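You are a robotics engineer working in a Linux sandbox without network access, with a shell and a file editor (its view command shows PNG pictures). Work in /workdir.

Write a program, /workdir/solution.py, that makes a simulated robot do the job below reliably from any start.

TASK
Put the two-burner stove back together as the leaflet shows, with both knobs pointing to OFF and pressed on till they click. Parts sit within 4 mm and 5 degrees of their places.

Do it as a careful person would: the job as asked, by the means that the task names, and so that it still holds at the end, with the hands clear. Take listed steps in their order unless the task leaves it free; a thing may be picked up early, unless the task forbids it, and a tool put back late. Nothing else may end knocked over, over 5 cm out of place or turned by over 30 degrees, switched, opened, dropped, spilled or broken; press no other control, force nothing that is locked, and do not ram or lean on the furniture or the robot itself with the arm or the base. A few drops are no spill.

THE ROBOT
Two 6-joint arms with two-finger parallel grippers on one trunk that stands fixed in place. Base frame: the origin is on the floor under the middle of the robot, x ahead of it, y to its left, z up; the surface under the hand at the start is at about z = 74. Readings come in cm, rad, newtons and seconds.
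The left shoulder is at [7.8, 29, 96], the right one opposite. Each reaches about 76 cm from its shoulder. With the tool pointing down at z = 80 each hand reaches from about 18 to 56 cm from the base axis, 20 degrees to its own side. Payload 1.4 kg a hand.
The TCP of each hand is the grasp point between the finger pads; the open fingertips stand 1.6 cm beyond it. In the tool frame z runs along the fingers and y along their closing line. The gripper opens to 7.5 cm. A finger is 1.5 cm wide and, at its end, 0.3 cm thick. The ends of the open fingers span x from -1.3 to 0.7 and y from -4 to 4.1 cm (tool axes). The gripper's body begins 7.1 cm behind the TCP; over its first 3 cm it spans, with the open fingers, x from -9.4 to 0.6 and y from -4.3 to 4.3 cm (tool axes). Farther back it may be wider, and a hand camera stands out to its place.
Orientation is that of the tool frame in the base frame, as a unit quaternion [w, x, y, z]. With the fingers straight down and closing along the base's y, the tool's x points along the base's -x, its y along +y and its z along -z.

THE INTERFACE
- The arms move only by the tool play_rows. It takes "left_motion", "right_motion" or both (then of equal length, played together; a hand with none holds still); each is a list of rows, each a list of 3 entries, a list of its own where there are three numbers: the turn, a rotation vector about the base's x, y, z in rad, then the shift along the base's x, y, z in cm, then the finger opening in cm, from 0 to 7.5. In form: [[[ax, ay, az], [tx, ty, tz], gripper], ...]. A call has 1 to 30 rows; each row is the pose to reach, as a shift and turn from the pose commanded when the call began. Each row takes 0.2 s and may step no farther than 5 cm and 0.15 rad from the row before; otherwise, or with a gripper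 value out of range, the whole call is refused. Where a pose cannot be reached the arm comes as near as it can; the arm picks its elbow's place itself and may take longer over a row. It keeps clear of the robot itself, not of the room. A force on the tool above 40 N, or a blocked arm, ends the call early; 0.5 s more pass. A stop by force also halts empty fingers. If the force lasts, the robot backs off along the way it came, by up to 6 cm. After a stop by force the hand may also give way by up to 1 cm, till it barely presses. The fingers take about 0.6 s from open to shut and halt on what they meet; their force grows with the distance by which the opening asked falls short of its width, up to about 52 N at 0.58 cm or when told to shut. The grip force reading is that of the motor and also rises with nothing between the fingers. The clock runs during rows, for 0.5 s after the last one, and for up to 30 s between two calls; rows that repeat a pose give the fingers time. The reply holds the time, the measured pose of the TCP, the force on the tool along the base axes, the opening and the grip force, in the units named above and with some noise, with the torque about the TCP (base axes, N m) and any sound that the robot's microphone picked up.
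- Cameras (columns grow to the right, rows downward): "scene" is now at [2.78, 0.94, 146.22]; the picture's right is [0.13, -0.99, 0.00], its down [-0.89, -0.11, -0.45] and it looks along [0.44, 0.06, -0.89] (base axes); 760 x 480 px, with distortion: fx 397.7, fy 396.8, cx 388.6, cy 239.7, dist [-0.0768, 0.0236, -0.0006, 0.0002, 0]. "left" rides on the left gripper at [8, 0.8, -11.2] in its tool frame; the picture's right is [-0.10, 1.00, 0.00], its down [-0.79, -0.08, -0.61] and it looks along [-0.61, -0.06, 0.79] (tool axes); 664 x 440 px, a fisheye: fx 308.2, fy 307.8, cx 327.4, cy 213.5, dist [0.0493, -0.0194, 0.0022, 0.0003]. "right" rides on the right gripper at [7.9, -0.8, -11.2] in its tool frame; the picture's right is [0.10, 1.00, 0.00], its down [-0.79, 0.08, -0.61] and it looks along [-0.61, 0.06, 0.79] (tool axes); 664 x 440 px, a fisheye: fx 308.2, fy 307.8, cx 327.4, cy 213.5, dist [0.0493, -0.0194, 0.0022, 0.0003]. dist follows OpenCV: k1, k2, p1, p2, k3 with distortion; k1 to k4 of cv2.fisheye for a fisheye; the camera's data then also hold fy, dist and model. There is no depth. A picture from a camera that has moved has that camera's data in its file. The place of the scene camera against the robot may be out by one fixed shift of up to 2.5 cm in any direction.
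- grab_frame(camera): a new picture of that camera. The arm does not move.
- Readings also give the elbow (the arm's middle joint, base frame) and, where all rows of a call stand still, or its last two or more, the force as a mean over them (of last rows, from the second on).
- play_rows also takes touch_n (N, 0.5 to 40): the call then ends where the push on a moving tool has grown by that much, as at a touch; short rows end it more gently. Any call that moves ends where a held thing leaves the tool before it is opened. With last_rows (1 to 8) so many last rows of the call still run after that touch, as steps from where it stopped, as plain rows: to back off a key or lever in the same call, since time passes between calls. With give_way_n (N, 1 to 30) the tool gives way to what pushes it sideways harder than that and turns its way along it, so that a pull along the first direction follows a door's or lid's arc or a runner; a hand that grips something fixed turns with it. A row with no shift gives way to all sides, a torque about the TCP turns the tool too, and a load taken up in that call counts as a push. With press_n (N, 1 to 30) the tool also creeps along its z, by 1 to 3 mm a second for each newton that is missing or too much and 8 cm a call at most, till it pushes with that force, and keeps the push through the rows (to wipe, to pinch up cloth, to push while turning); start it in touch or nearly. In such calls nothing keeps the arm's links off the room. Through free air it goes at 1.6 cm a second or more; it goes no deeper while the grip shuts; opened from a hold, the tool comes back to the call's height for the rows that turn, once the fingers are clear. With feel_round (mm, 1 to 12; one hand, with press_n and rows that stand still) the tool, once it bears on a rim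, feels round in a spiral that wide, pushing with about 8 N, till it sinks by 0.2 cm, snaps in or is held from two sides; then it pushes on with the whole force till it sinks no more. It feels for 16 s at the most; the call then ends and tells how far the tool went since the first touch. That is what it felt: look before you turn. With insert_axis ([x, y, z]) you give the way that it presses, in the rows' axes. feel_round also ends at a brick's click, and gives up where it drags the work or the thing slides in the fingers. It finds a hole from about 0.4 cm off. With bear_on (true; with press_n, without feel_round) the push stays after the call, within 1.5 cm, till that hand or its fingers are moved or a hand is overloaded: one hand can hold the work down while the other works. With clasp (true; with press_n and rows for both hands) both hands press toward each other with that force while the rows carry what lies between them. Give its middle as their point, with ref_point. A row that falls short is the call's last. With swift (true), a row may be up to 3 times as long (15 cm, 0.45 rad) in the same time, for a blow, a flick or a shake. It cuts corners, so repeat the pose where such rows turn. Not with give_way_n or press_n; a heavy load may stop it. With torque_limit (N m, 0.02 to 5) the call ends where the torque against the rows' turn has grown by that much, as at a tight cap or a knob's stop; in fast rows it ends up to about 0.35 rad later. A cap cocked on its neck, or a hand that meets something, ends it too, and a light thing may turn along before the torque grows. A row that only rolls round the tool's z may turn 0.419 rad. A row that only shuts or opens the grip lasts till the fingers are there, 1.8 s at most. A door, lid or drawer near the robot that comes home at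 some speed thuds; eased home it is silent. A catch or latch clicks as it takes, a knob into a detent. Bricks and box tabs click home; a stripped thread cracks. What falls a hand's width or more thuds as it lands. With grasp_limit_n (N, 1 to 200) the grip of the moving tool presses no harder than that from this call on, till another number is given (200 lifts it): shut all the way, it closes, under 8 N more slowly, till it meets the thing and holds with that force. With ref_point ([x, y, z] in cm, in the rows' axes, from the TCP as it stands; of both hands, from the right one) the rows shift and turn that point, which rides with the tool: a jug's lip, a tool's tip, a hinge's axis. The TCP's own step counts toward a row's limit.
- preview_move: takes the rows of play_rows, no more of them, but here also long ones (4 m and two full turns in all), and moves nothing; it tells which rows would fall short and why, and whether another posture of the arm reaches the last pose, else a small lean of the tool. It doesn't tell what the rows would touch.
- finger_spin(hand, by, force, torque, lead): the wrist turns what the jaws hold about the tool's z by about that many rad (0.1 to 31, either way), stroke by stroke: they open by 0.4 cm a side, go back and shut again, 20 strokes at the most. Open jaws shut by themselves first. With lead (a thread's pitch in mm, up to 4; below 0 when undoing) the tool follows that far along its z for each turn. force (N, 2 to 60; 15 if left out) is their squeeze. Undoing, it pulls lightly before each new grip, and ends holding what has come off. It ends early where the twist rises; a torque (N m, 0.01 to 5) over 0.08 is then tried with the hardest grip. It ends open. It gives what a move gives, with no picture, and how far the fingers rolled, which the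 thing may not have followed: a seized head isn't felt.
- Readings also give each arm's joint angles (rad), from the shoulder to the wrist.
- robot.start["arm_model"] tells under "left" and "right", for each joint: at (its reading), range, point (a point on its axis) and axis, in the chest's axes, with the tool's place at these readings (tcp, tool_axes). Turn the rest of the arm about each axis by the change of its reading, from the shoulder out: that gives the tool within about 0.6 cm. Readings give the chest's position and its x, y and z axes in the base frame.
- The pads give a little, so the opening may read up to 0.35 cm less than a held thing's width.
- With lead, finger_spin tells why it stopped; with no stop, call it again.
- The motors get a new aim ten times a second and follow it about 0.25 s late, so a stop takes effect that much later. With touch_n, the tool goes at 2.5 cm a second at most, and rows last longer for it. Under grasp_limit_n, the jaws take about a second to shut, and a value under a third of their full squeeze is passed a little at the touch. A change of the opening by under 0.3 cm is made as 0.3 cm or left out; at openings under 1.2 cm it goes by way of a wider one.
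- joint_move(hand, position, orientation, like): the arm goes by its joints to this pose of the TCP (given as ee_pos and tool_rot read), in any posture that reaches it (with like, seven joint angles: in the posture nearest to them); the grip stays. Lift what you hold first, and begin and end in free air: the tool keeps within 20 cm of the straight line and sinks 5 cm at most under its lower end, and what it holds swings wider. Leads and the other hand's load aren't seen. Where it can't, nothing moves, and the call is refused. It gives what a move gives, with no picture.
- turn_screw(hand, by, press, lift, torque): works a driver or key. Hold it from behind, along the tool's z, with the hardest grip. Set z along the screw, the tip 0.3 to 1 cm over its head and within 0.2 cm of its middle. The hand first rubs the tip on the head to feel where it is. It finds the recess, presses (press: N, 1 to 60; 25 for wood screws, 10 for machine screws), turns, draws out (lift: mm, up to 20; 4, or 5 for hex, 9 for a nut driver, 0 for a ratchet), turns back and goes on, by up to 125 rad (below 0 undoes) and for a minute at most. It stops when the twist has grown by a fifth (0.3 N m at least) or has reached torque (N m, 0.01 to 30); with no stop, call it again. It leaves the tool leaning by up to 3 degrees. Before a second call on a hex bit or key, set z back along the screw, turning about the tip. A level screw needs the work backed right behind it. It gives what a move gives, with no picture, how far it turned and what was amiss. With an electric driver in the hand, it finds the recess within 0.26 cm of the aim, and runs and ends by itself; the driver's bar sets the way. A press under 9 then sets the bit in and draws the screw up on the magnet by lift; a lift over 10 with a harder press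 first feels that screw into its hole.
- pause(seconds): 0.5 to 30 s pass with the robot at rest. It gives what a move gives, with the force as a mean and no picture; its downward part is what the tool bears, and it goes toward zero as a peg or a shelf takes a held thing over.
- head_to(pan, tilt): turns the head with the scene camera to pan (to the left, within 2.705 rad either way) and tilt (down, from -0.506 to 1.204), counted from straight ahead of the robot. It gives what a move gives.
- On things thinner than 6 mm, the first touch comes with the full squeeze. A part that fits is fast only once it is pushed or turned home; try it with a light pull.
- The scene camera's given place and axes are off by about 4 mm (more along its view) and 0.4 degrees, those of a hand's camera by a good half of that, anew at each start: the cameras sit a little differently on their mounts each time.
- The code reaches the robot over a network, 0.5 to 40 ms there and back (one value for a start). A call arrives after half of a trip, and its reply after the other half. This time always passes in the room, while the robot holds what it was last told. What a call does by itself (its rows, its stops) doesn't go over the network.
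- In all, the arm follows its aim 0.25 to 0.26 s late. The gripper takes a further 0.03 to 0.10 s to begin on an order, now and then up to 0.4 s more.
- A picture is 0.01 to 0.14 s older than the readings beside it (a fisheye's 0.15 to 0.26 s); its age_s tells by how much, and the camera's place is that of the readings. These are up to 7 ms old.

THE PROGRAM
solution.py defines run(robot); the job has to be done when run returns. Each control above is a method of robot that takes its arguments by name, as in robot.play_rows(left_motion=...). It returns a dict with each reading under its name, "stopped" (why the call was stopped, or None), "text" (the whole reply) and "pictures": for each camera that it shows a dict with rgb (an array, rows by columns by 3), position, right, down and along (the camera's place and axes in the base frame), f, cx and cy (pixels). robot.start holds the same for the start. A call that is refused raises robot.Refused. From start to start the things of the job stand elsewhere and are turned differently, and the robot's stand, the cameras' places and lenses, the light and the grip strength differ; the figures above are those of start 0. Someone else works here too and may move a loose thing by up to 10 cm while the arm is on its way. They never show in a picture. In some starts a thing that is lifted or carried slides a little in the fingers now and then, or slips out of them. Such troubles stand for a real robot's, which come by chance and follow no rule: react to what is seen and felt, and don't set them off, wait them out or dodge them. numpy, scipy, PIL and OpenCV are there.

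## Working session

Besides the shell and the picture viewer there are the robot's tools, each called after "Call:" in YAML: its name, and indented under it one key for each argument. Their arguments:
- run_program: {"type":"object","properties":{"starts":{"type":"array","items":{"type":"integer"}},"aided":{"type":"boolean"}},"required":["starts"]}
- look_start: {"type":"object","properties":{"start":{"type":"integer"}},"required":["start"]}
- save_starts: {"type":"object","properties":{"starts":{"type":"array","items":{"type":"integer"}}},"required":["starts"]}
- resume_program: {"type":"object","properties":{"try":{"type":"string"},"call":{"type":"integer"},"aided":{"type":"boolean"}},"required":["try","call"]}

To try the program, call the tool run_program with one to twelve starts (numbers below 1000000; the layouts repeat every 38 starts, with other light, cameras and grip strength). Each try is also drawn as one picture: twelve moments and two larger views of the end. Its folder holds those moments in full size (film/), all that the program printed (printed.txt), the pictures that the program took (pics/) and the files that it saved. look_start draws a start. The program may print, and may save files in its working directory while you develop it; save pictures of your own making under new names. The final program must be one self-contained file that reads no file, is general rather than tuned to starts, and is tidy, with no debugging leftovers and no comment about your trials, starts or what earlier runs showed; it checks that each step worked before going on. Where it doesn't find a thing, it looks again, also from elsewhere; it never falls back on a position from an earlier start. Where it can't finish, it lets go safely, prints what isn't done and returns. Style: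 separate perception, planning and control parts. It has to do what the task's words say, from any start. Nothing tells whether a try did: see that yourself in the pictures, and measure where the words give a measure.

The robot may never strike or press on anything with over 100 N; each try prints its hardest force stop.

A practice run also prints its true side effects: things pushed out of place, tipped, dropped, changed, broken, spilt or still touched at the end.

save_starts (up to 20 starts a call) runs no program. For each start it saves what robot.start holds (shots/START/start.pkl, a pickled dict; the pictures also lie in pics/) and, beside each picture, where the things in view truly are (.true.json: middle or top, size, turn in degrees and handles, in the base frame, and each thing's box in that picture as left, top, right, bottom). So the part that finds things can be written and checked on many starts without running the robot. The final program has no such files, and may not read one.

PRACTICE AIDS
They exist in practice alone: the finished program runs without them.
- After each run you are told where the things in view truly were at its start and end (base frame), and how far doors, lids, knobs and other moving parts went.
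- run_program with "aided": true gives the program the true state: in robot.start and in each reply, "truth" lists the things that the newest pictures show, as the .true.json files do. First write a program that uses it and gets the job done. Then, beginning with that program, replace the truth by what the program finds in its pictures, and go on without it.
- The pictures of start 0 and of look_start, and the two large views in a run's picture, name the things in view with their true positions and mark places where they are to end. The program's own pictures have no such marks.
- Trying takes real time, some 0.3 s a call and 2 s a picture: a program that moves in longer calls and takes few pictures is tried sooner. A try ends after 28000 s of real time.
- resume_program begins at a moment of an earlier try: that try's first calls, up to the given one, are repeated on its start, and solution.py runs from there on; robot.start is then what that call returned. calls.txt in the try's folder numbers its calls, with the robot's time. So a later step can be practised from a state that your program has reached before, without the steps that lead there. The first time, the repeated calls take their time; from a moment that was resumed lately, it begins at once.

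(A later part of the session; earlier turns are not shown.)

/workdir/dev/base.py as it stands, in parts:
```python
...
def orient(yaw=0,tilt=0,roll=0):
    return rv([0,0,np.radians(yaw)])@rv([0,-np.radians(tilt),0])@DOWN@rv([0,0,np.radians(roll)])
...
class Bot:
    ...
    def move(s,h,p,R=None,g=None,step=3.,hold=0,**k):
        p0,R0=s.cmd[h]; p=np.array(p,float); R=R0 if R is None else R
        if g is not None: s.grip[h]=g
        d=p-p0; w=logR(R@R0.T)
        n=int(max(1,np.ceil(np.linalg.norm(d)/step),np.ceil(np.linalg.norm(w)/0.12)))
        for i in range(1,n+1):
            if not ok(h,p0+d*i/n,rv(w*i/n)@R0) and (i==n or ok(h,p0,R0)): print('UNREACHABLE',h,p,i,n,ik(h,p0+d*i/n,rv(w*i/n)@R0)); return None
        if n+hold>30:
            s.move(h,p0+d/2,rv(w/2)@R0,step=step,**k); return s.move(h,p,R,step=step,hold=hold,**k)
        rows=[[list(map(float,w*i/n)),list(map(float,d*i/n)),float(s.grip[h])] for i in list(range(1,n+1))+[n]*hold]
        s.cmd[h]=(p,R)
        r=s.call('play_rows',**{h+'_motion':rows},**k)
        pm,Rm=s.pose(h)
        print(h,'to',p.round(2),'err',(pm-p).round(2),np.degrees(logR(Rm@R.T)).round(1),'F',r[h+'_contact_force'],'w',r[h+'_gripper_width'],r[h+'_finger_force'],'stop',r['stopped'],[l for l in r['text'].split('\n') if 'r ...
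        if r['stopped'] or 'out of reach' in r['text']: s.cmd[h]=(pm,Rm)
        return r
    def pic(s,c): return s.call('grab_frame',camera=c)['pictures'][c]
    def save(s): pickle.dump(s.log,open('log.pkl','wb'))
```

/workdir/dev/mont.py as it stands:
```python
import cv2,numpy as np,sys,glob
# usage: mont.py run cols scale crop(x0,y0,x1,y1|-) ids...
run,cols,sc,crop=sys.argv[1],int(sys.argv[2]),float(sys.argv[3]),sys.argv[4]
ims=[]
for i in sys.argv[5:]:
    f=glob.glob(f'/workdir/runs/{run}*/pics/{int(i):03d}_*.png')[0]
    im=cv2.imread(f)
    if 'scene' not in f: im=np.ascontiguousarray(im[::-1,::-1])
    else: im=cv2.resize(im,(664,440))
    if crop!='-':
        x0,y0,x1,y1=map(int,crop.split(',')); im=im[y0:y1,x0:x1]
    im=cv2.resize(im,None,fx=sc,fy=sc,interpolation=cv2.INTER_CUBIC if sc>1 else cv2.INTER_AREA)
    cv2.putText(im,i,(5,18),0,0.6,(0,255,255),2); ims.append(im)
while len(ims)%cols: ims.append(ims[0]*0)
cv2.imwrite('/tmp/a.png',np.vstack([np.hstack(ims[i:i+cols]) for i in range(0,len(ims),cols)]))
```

Call:
run_program:
  starts: [10]
  aided: true

```text
start 10: the program ran to its end; ended at 49 s after 54 calls; force stops 0; side effects: none; picture: runs/005_start10/film.png
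truly, at the start (base frame, cm): two-burner stove middle [38.4, 13.3, 77.7], turned -90.0 degrees; drip pan middle [26.0, 62.2, 75.0], turned -89.0 degrees; large burner cup middle [49.0, -22.1, 75.4], turned 43.0 degrees; large flame ring middle [43.6, 46.6, 75.2], turned -91.0 degrees; large burner cap middle [36.9, -20.4, 75.0], turned 93.0 degrees; pan support middle [45.1, 61.6, 77.0], turned -88.0 degrees; drip pan middle [29.3, -38.4, 75.0], turned 3.0 degrees; small burner cup middle [50.3, 46.1, 75.4], turned -88.0 degrees; small flame ring middle [59.1, -19.2, 75.1], turned -166.0 degrees; small burner cap middle [34.9, 48.0, 75.0], turned 3.0 degrees; pan support middle [46.7, -36.2, 77.0], turned -91.0 degrees; stove knob middle [22.8, 45.0, 75.5], turned -53.0 degrees; stove knob middle [29.9, -24.5, 75.5], turned -81.0 degrees; stove leaflet middle [64.5, 12.0, 87.3], turned -90.0 degrees; blue stove tray middle [37.8, -30.8, 74.6], turned -91.0 degrees; green stove tray middle [36.3, 56.0, 74.6], turned -88.0 degrees
truly, at the end (base frame, cm): two-burner stove middle [38.4, 13.3, 77.7], turned -90.0 degrees; drip pan middle [26.0, 62.2, 75.0], turned -89.0 degrees; large burner cup middle [49.0, -22.1, 75.4], turned 43.0 degrees; large flame ring middle [43.6, 46.6, 75.2], turned -91.0 degrees; large burner cap middle [36.9, -20.4, 75.0], turned 93.0 degrees; pan support middle [45.1, 61.6, 77.0], turned -88.0 degrees; drip pan middle [29.3, -38.4, 75.0], turned 3.0 degrees; small burner cup middle [50.3, 46.1, 75.4], turned -88.0 degrees; small flame ring middle [59.1, -19.2, 75.1], turned -166.0 degrees; small burner cap middle [34.9, 48.0, 75.0], turned 3.0 degrees; pan support middle [46.7, -36.2, 77.0], turned -91.0 degrees; stove knob middle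 [22.8, 45.0, 75.5], turned -53.0 degrees; stove knob middle [29.9, -24.5, 75.5], turned -81.0 degrees; blue stove tray middle [37.8, -30.8, 74.6], turned -91.0 degrees; green stove tray middle [36.3, 56.0, 74.6], turned -88.0 degrees; roti cloth middle [40.6, 83.1, 75.3], its own corners [[33.0, 83.6, 74.1], [40.6, 87.8, 74.1], [53.2, 88.2, 74.1], [41.9, 78.0, 74.1]], 30% lying open
top None []
left to [47. 25. 85.] err [-0.1  -0.11  0.04] [-0.2 -0.1 -0.4] F [-6.5, 0.4, -0.1] w 7.49 0.0 stop None []
left to [47. 25. 86.] err [-0.02 -0.05 -0.1 ] [ 0.   0.4 -0.1] F [4.7, -0.7, 0.1] w 7.49 0.1 stop None []
left to [34. 18. 86.] err [ 0.19 -0.1   0.12] [-0.1 -0.3 -0.1] F [-1.8, 0.8, 1.1] w 7.49 0.1 stop None []
left to [32. 18. 84.] err [ 0.09 -0.13 -0.02] [ 0.   0.1 -0. ] F [2.6, -1.2, -1.0] w 7.49 0.1 stop None []
left to [34. 18. 84.] err [-0.04  0.    0.  ] [0.2 0.3 0.3] F [2.5, -1.7, -1.0] w 7.49 0.1 stop None []
UNREACHABLE left [45.  2. 86.] 7 7 None
left to [45.  2. 86.] err [-0.16  0.03  0.22] [-0.3 -0.2  0.3] F [-4.4, 2.7, -0.3] w 7.49 0.1 stop None []
left to [40. 40. 90.] err [ 0.01 -0.15 -0.01] [-0.4 -0.4  0.3] F [-4.6, -1.1, -0.8] w 7.49 0.1 stop None []
UNREACHABLE left [52. 46. 80.] 6 6 None
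left to [56. 47. 80.] err [-0.15 -0.03 -0.02] [-0.1  0.3 -0.1] F [-6.3, -3.0, 1.6] w 7.49 0.1 stop None []
left to [46. 47. 80.] err [ 0.08 -0.05  0.08] [ 0.1 -0.3 -0.1] F [0.8, -0.1, 0.7] w 7.49 0.2 stop None []
left to [40. 48. 80.] err [ 0.07 -0.12 -0.18] [-0.1  0.5 -0.2] F [3.4, 2.7, -2.3] w 7.49 0.1 stop None []
left to [27. 45. 80.] err [0.03 0.08 0.05] [ 0.1 -0.1  0.1] F [-1.5, -1.1, 0.9] w 7.49 0.1 stop None []
left to [30. 62. 84.] err [-0.12  0.15  0.04] [ 0.1 -0.2 -0.3] F [-3.3, -3.8, 0.5] w 7.49 0.0 stop None []
UNREACHABLE left [47. 62. 88.] 6 6 None
left to [50. 64. 84.] err [-0.05 -0.12  0.14] [-0.5 -0.2 -0. ] F [-5.5, -4.5, -0.1] w 7.49 0.0 stop None []
left to [35. 45. 98.] err [ 0.02  0.14 -0.04] [-0.1  0.3 -0.3] F [1.5, 0.5, -1.0] w 7.49 0.0 stop None []
right to [ 52. -22.  80.] err [-0.01  0.08  0.06] [ 0.  -0.1 -0.3] F [-6.2, -0.4, 0.2] w 7.49 0.0 stop None []
right to [ 54. -22.  80.] err [-0.13  0.09 -0.18] [-0.1  0.6 -0.1] F [4.8, 1.0, -1.2] w 7.49 0.0 stop None []
right to [ 40. -21.  80.] err [ 0.05 -0.08 -0.09] [ 0.  0. -0.] F [4.8, 0.7, -0.8] w 7.49 0.0 stop None []
right to [ 42. -21.  80.] err [-0.07 -0.07 -0.02] [-0.1  0.4 -0.1] F [-0.1, 0.7, -0.1] w 7.49 0.1 stop None []
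right to [ 33. -24.  80.] err [0.06 0.07 0.09] [-0.   0.1  0.1] F [-0.4, -1.0, 0.0] w 7.49 0.1 stop None []
right to [ 34. -24.  79.] err [-0.07  0.03 -0.05] [-0.1  0.5  0.1] F [1.7, 0.8, -0.3] w 7.49 0.2 stop None []
right to [ 35. -38.  85.] err [-0.03  0.05 -0.06] [-0.3 -0.   0.4] F [-2.9, 1.1, -1.3] w 7.49 0.2 stop None []
right to [ 50. -36.  90.] err [ 0.13 -0.01 -0.05] [-0.2 -0.2 -0.4] F [-5.6, 1.2, -0.2] w 7.49 0.2 stop None []
```

```bash
cd /workdir; ls runs/005*/pics/*.png | xargs -n1 basename | tr '\n' ' '; python3 dev/mont.py 005 2 2 150,100,520,380 3 5 7 9 11 13
```

```text
000_left.png 000_right.png 000_scene.png 003_left.png 006_left.png 008_left.png 010_left.png 012_left.png 015_left.png 017_left.png 019_left.png 021_left.png 024_left.png 026_left.png 030_left.png 032_left.png 034_left.png 037_left.png 039_left.png 042_left.png 046_right.png 048_right.png 050_right.png 052_right.png 055_right.png 057_right.png 059_right.png 061_right.png 062_scene.png Traceback (most recent call last):
  File "/workdir/dev/mont.py", line 6, in <module>
    f=glob.glob(f'/workdir/runs/{run}*/pics/{int(i):03d}_*.png')[0]
      ~~~~~~~~~~~~~~~~~~~~~~~~~~~~~~~~~~~~~~~~~~~~~~~~~~~~~~~~~~^^^
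IndexError: list index out of range
```

View /tmp/a.png

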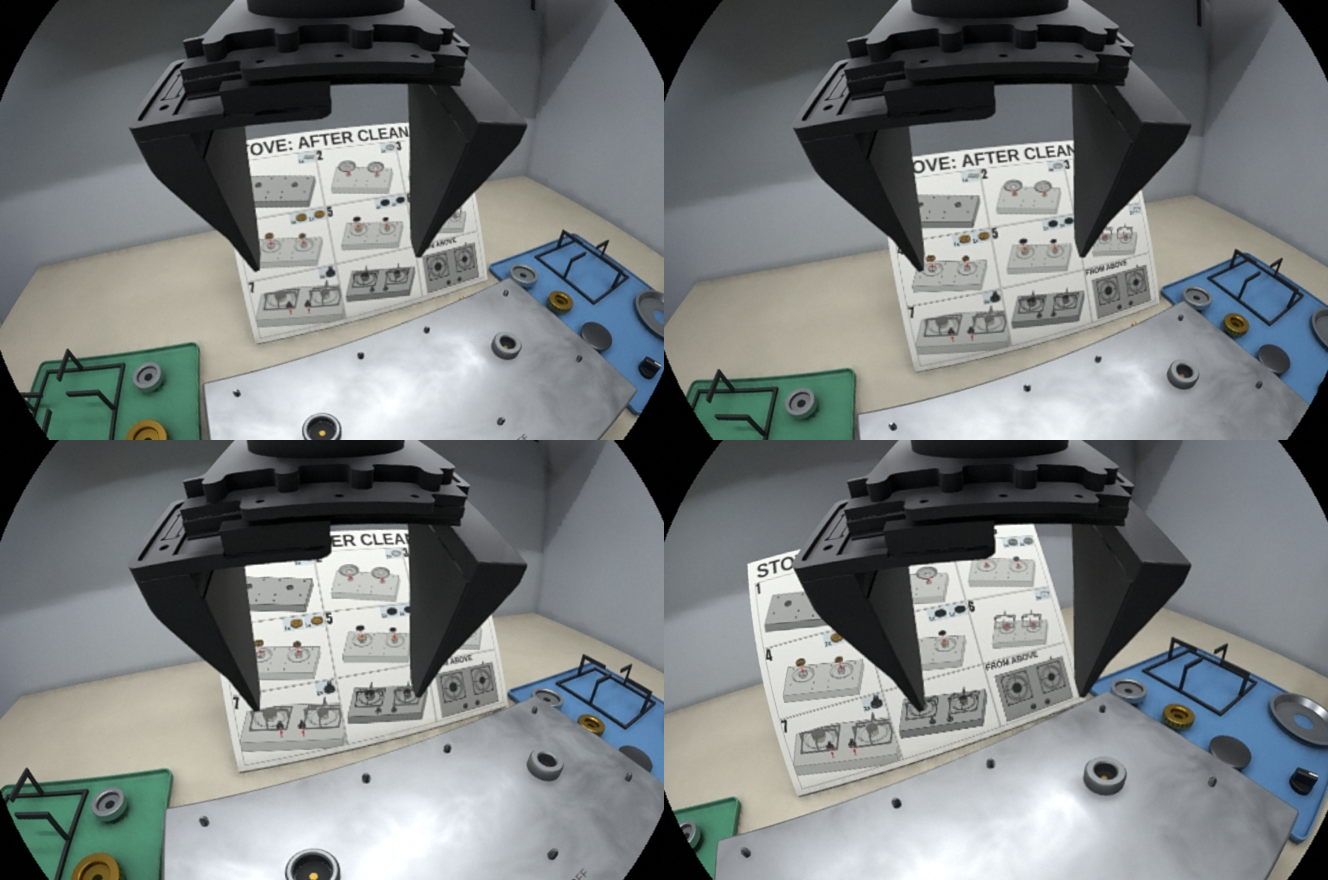

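```bash
cd /workdir; sed -i "s|f=glob.glob(f'/workdir/runs/{run}\*/pics/{int(i):03d}_\*.png')\[0\]|f=[x for x in sorted(glob.glob(f'/workdir/runs/{run}*/pics/*.png')) if '/000_' not in x][int(i)]|" dev/mont.py; python3 dev/mont.py 005 2 2 150,100,520,400 0 1 2 3
```

```text
(no output)
```

View /tmp/a.png

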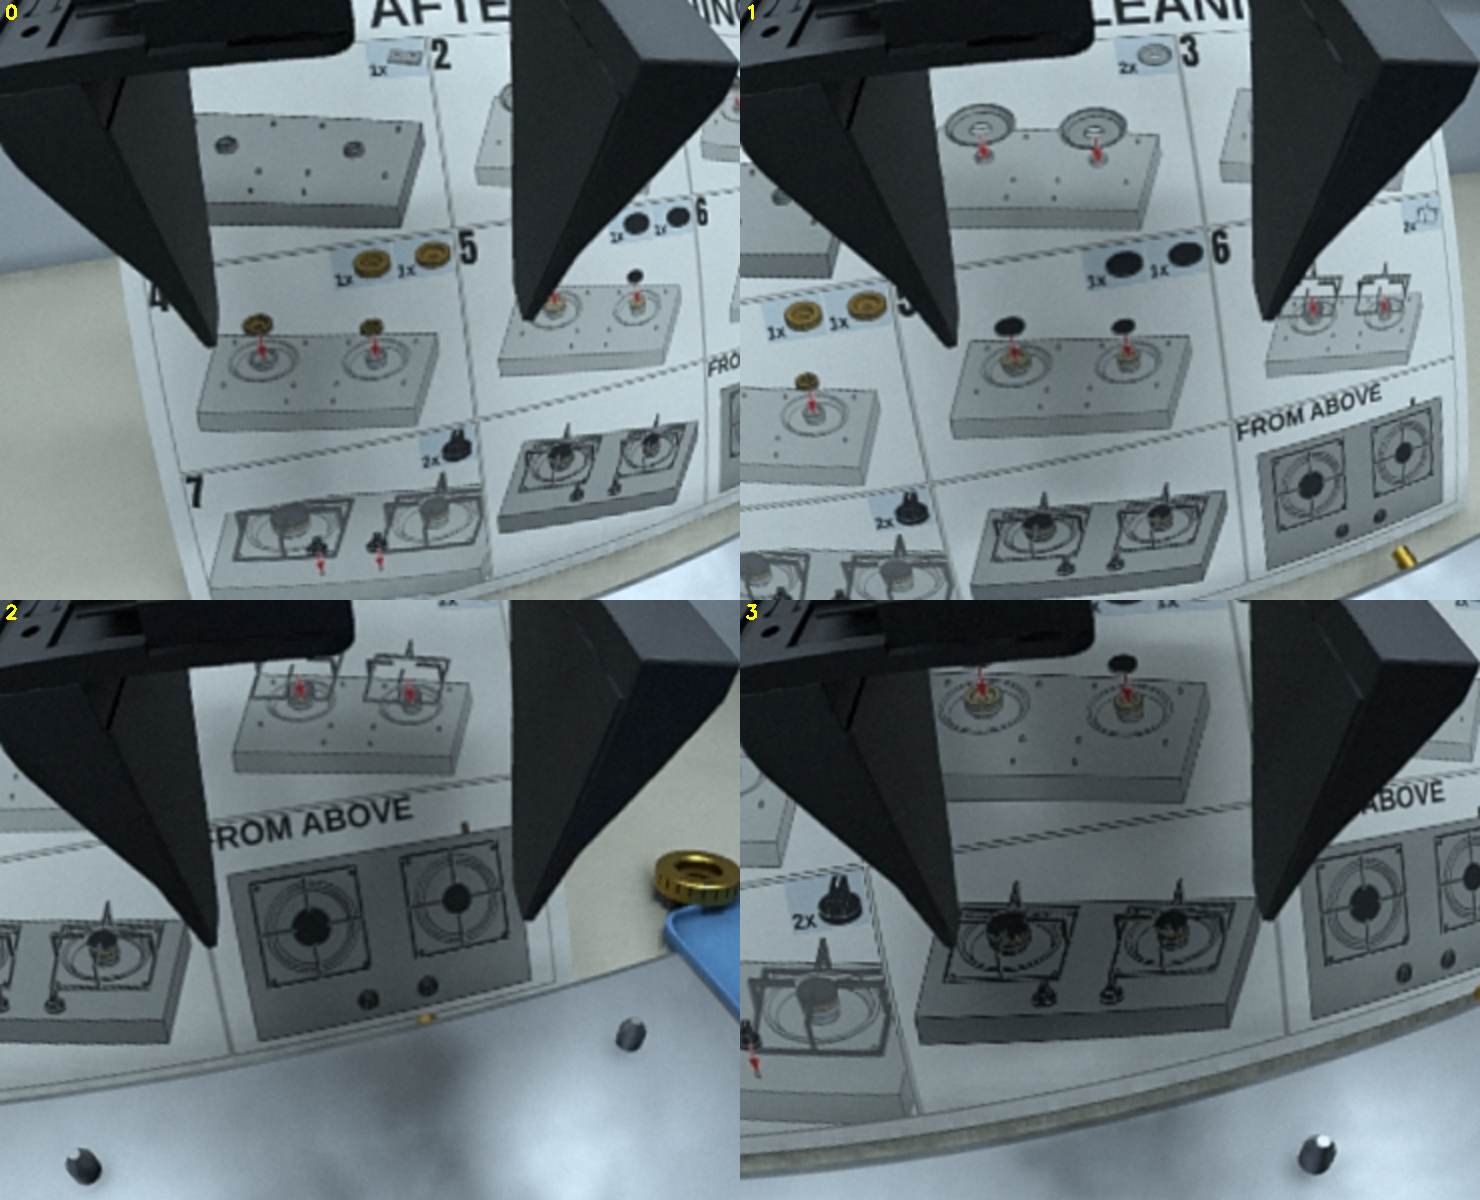

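```bash
cd /workdir; python3 dev/mont.py 005 2 1.1 - 5 6 7 8 9 10
```

```text
(no output)
```

View /tmp/a.png

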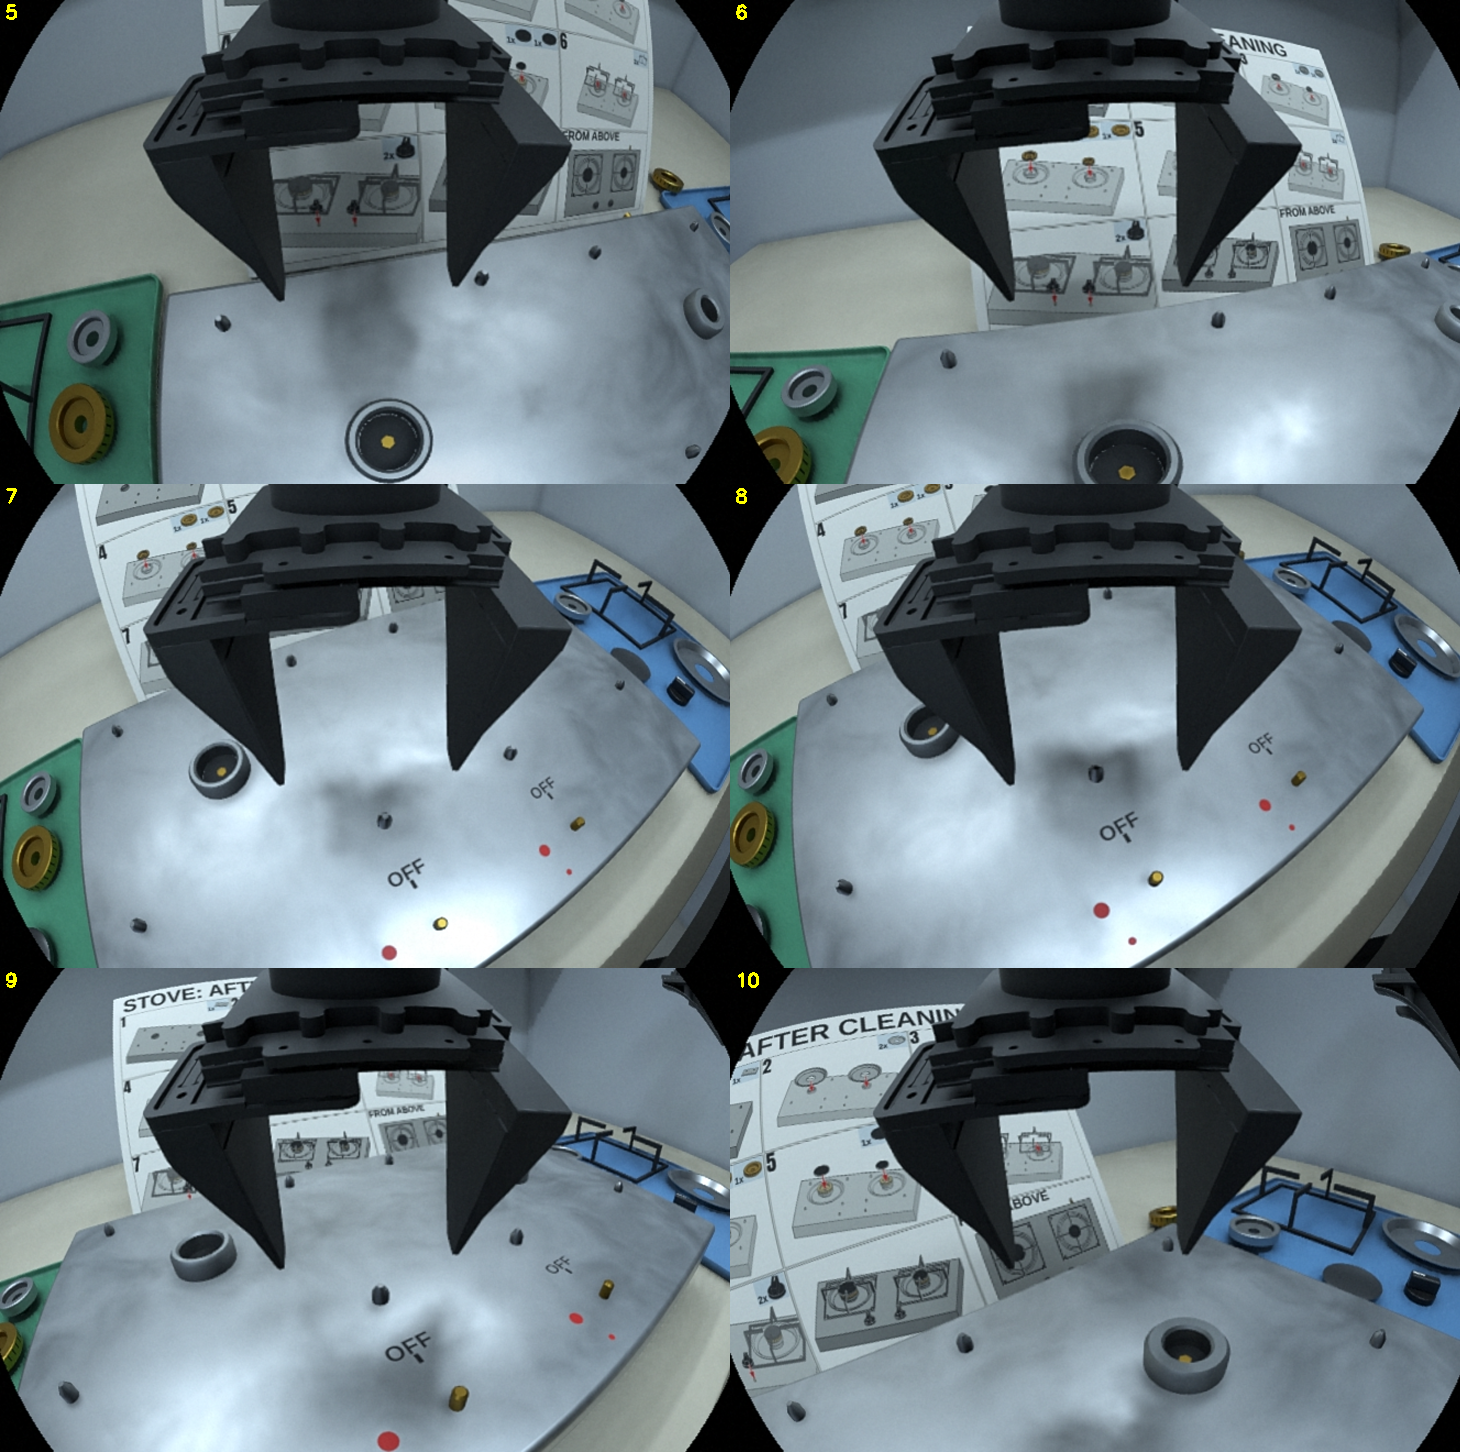

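```bash
cd /workdir; python3 dev/mont.py 005 3 1.8 200,200,470,440 11 12 13 14 17 18 19 20 21 22
```

```text
(no output)
```

View /tmp/a.png

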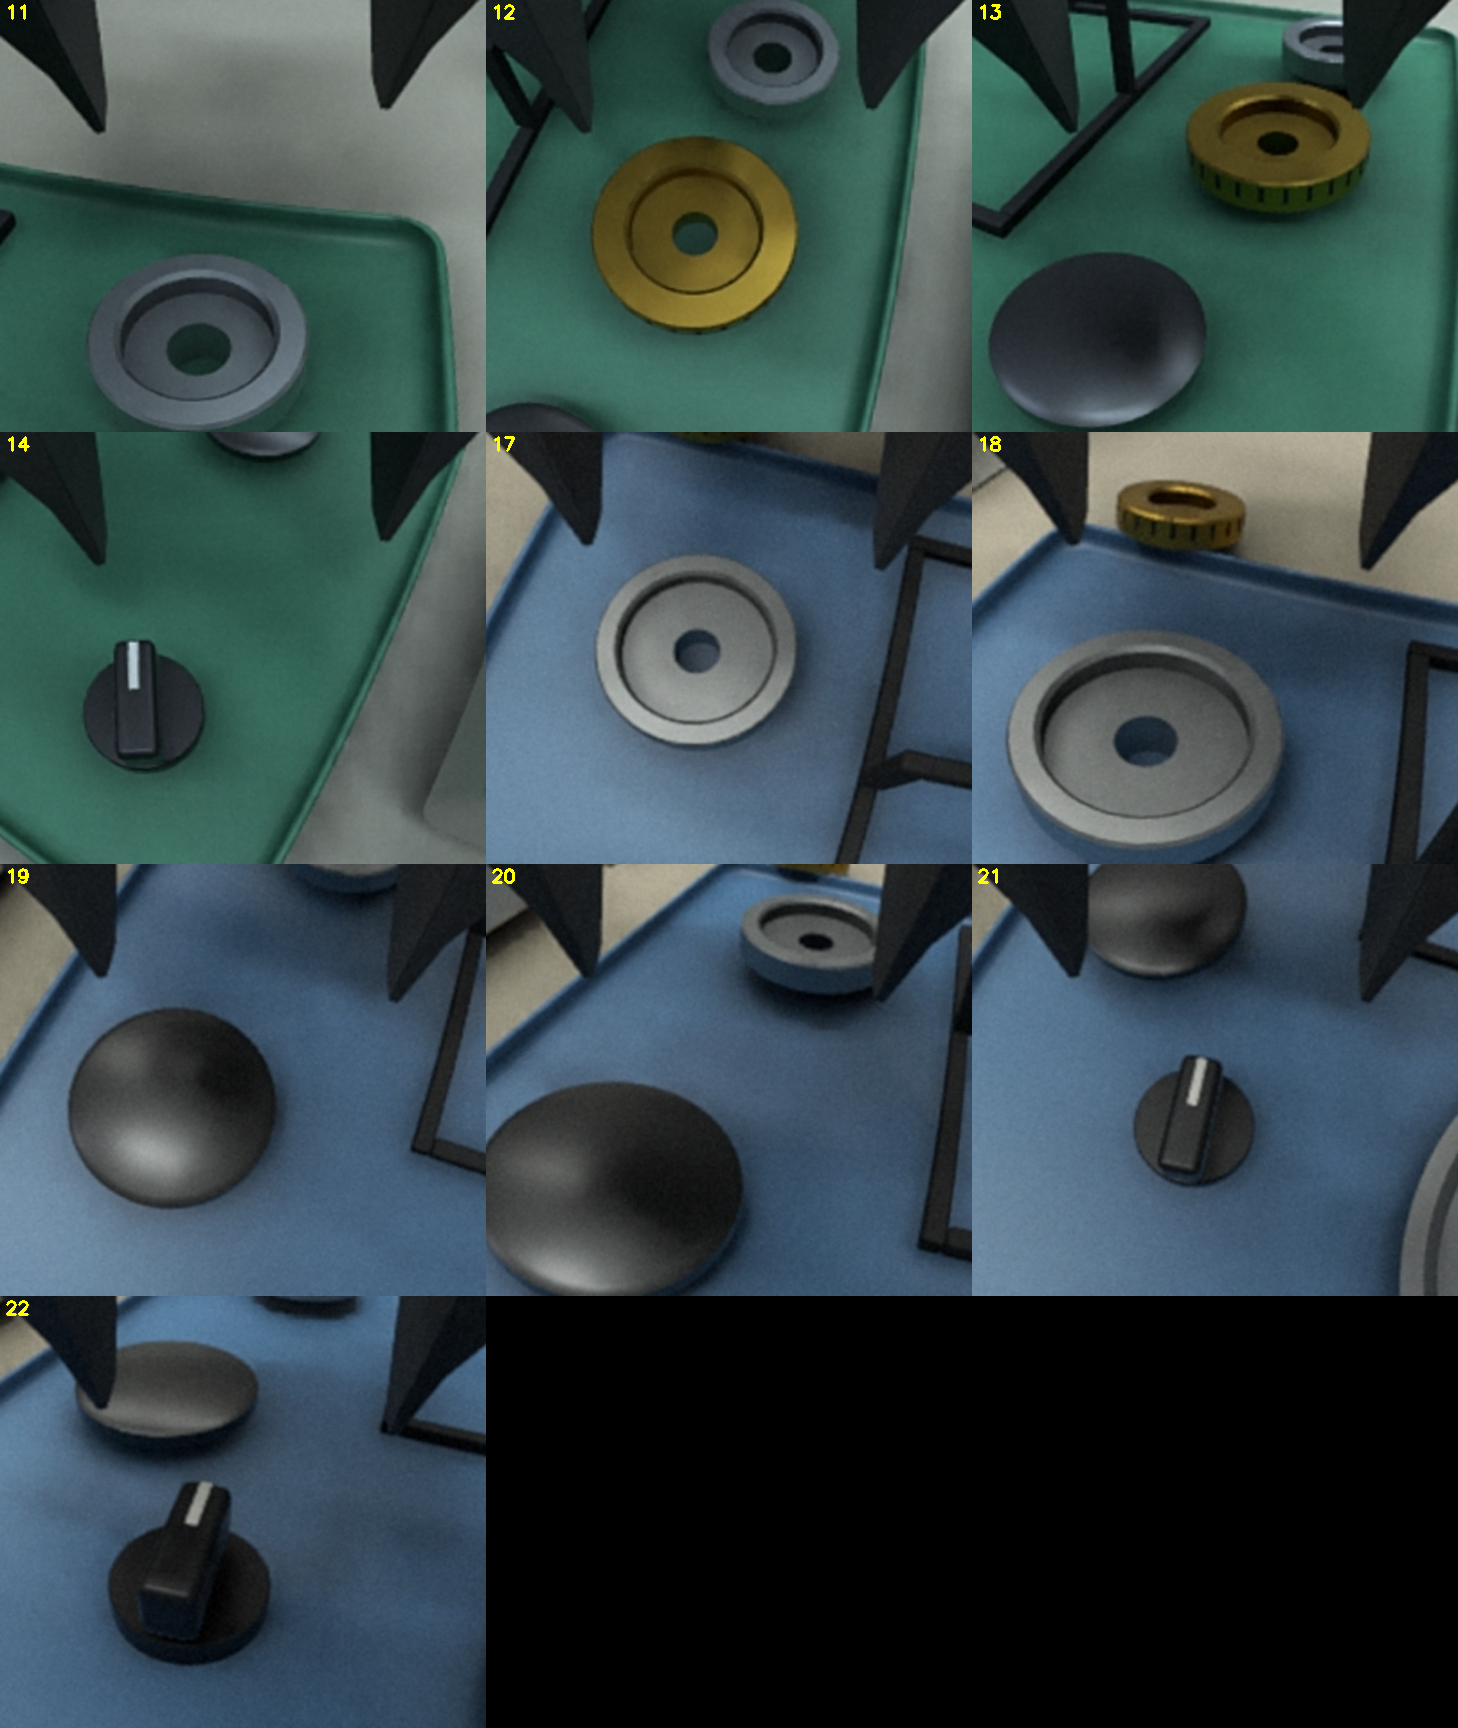

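```bash
cd /workdir; python3 dev/mont.py 005 2 1.4 80,130,600,440 15 16 23 24
```

```text
(no output)
```

View /tmp/a.png

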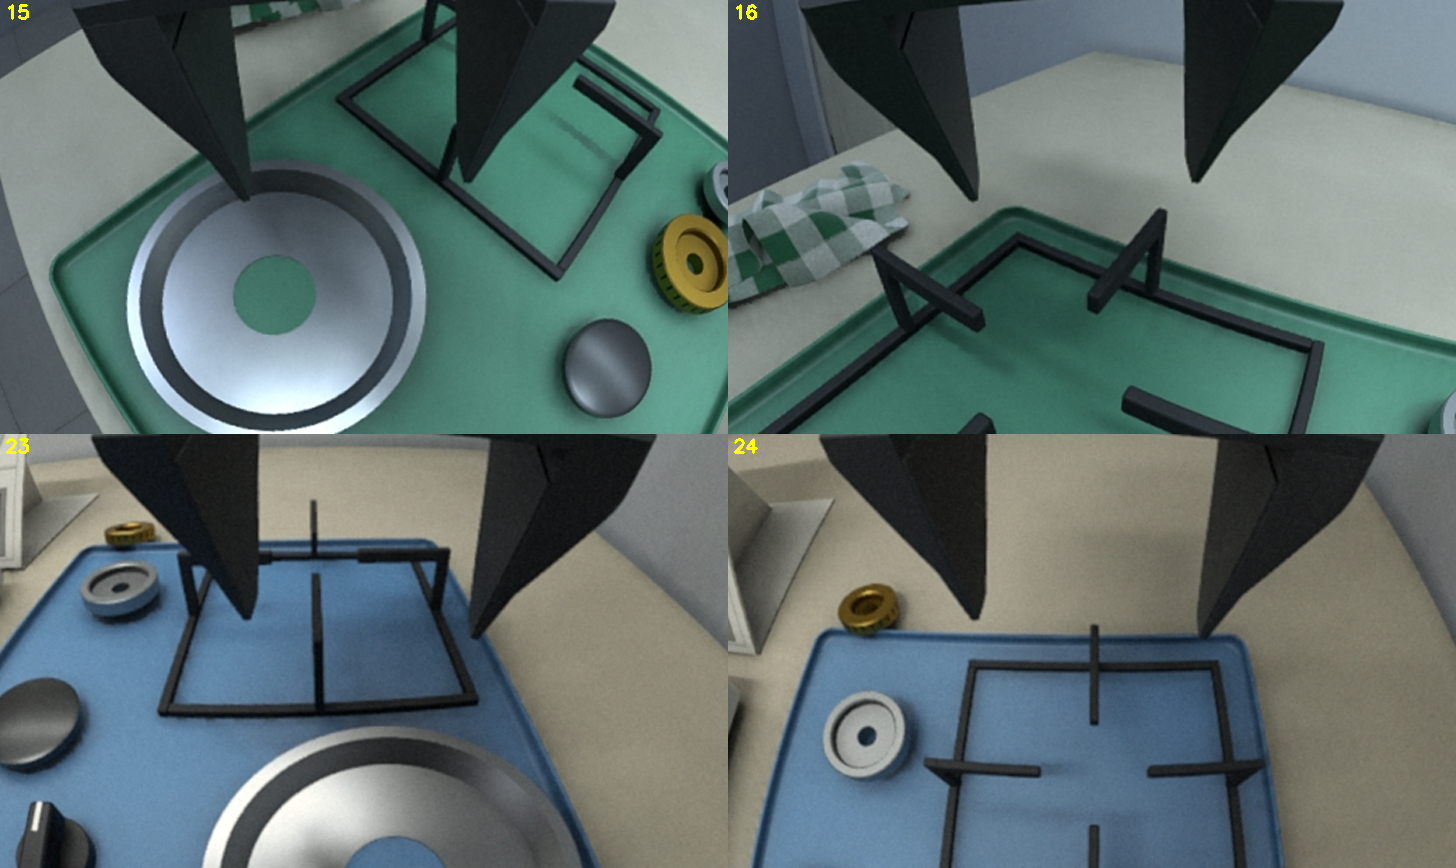

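```bash
cd /workdir
cat > dev/cam.py <<'E'
import numpy as np, cv2, pickle, glob
from base import *
class View:
    def __init__(s,p):
        s.rgb=p['rgb']; s.f=np.array([p['f'],p.get('fy',p['f'])]); s.c=np.array([p['cx'],p['cy']]); s.k=np.array(p.get('dist',np.zeros(5)),float); s.fish=p.get('model')=='fisheye'
        R=np.array([p['right'],p['down'],p['along']],float).T; u,_,vt=np.linalg.svd(R); s.R=u@vt; s.t=np.array(p['position'],float)
        s.img=cv2.GaussianBlur(s.rgb.astype(np.float32),(0,0),0.7)
    def pix(s,P):
        x,y,z=P[...,0],P[...,1],P[...,2]; k=s.k
        if s.fish:
            r=np.hypot(x,y)+1e-9; th=np.arctan2(r,z); t2=np.minimum(th*th,2.5)
            g=th*(1+t2*(k[0]+t2*(k[1]+t2*(k[2]+t2*k[3]))))/r
            return np.stack([x*g,y*g],-1)*s.f+s.c
        z=np.maximum(z,1e-3); x=x/z;y=y/z; r2=x*x+y*y; g=1+r2*(k[0]+r2*(k[1]+r2*k[4]))
        return np.stack([x*g+2*k[2]*x*y+k[3]*(r2+2*x*x),y*g+k[2]*(r2+2*y*y)+2*k[3]*x*y],-1)*s.f+s.c
    def project(s,P): return s.pix((np.asarray(P,float)-s.t)@s.R)
    def rays(s,uv):
        uv=np.asarray(uv,float).reshape(-1,1,2); K=np.array([[s.f[0],0,s.c[0]],[0,s.f[1],s.c[1]],[0,0,1]])
        n=(cv2.fisheye.undistortPoints(uv,K,s.k[:4]) if s.fish else cv2.undistortPoints(uv,K,s.k)).reshape(-1,2)
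        d=np.c_[n,np.ones(len(n))]; return d/np.linalg.norm(d,axis=1)[:,None]
    def onplane(s,uv,z):
        d=s.rays(uv)@s.R.T; return s.t+d*((z-s.t[2])/d[:,2])[:,None]
    def top(s,c,half,z,res):
        xs=c[0]+np.arange(half[0],-half[0],-res); ys=c[1]+np.arange(half[1],-half[1],-res)
        X,Y=np.meshgrid(xs,ys,indexing='ij'); uv=s.project(np.stack([X,Y,np.full_like(X,z)],-1)).astype(np.float32)
        return cv2.remap(s.rgb,uv[...,0],uv[...,1],cv2.INTER_CUBIC)
def load(run):
    L=pickle.load(open(glob.glob(f'/workdir/runs/{run}*/log.pkl')[0],'rb')); out=[]; last=None
    for name,k,r,cmd in L:
        if 'left_ee_pos' in r: last=r
        if name=='grab_frame':
            v=View(r['pictures'][k['camera']]); v.cam=k['camera']; v.read=last; v.truth=r.get('truth'); out.append(v)
    return out
E
cat > /tmp/t.py <<'E'
import sys; sys.path.insert(0,'dev')
from cam import *
V=load('005')
d=pickle.load(open('shots/2/start.pkl','rb')); s=View(d['pictures']['scene'])
ims=[V[i].top((38.4,13.3),(18,28),80,0.08) for i in (5,7,8,9,25)]+[s.top((49.8,2.1),(18,28),80,0.08)]
for im in ims:
    for k in range(-25,26,5):
        cv2.line(im,(int((28-k)/.08),0),(int((28-k)/.08),1000),(255,255,0) if k else (255,0,255),1); cv2.line(im,(0,int((18-k)/.08)),(1000,int((18-k)/.08)),(255,255,0) if k else (255,0,255),1)
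cv2.imwrite('/tmp/a.png',np.vstack([np.hstack(ims[i:i+2]) for i in (0,2,4)])[...,::-1])
E
python3 /tmp/t.py
```

```text
(no output)
```

View /tmp/a.png

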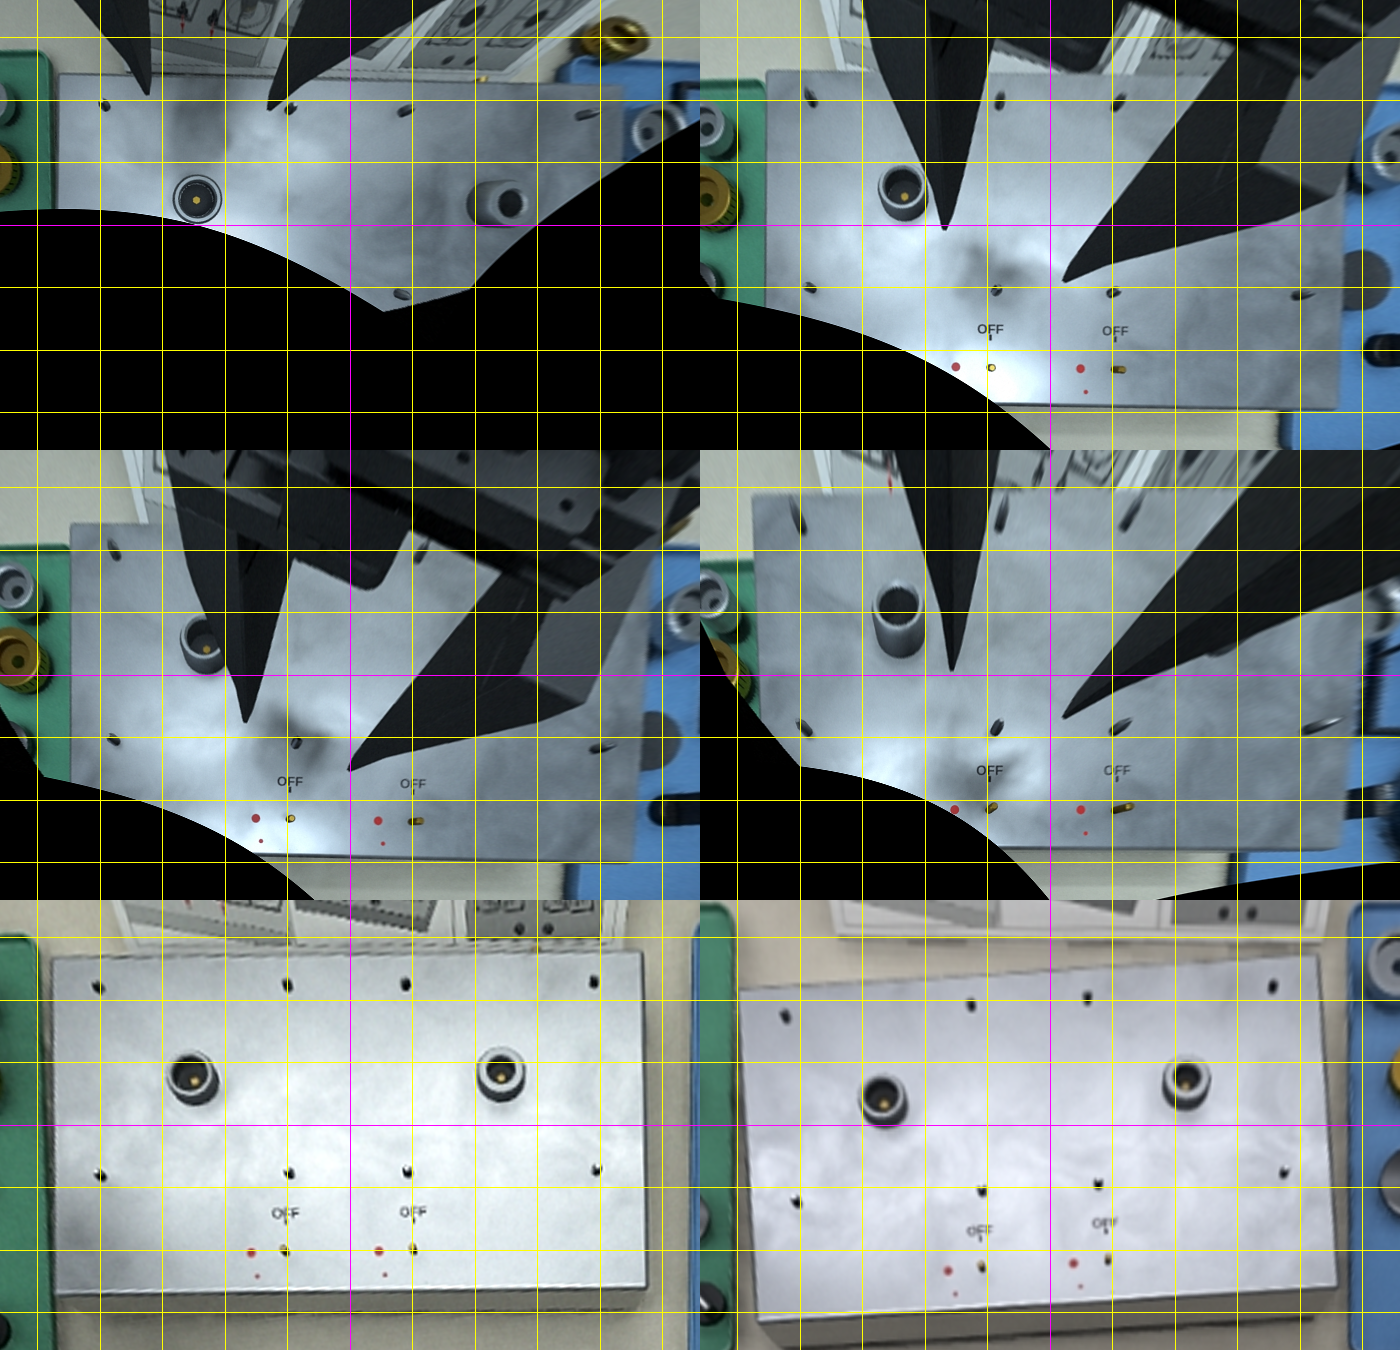

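```bash
cd /workdir; cat dev/base.py > solution.py; cat >> solution.py <<'E'
def run(robot):
    b=Bot(robot)
    rng=np.random.default_rng(1)
    st=np.array([t for t in robot.start['truth'] if t['name']=='two-burner stove'][0]['centre'])
    def go2(h,p,R,pic=True,g=None):
        if b.move(h,p,R,g=g) and pic: b.pic(h)
    go2('right',[25,-47,98],orient(),False); go2('left',[25,47,98],orient(),False); b.pic('scene')
    for h,sg in (('left',1),('right',-1)):
        go2(h,[st[0]-5,st[1]+5*sg,96],orient(-20*sg))
        n=0
        while n<24:
            p=st+[rng.uniform(-8,8),rng.uniform(-14,14),0]; p[2]=rng.uniform(85,94)
            R=orient(rng.uniform(-55,15)*sg,rng.choice([0,0,10,20,28]))
            if b.move(h,p,R): b.pic(h); n+=1
        for g in (7.5,6,4,2,0):
            go2(h,[st[0]-8,st[1]+3*sg,92],orient(-20*sg),g=g)
        go2(h,[25,47*sg,98],orient(),False,g=7.5)
    # the gripper seen from the other hand
    go2('left',[28,16,100],orient(-90),False)
    for y in (0,45,90,-45):
        go2('right',[32,-10,90],orient(y),False); b.pic('left')
    b.pic('scene')
    b.save()
E
sed -i "s/^        print(h,'to'/        if r['stopped'] or VERB: print(h,'to'/; s/^DOWN=/VERB=False\nDOWN=/; s/print('UNREACHABLE',h,p,i,n,ik(h,p0+d\*i\/n,rv(w\*i\/n)@R0)); return None/VERB and print('UNREACHABLE',h,p,i,n); return None/" solution.py dev/base.py
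```

```text
(no output)
```

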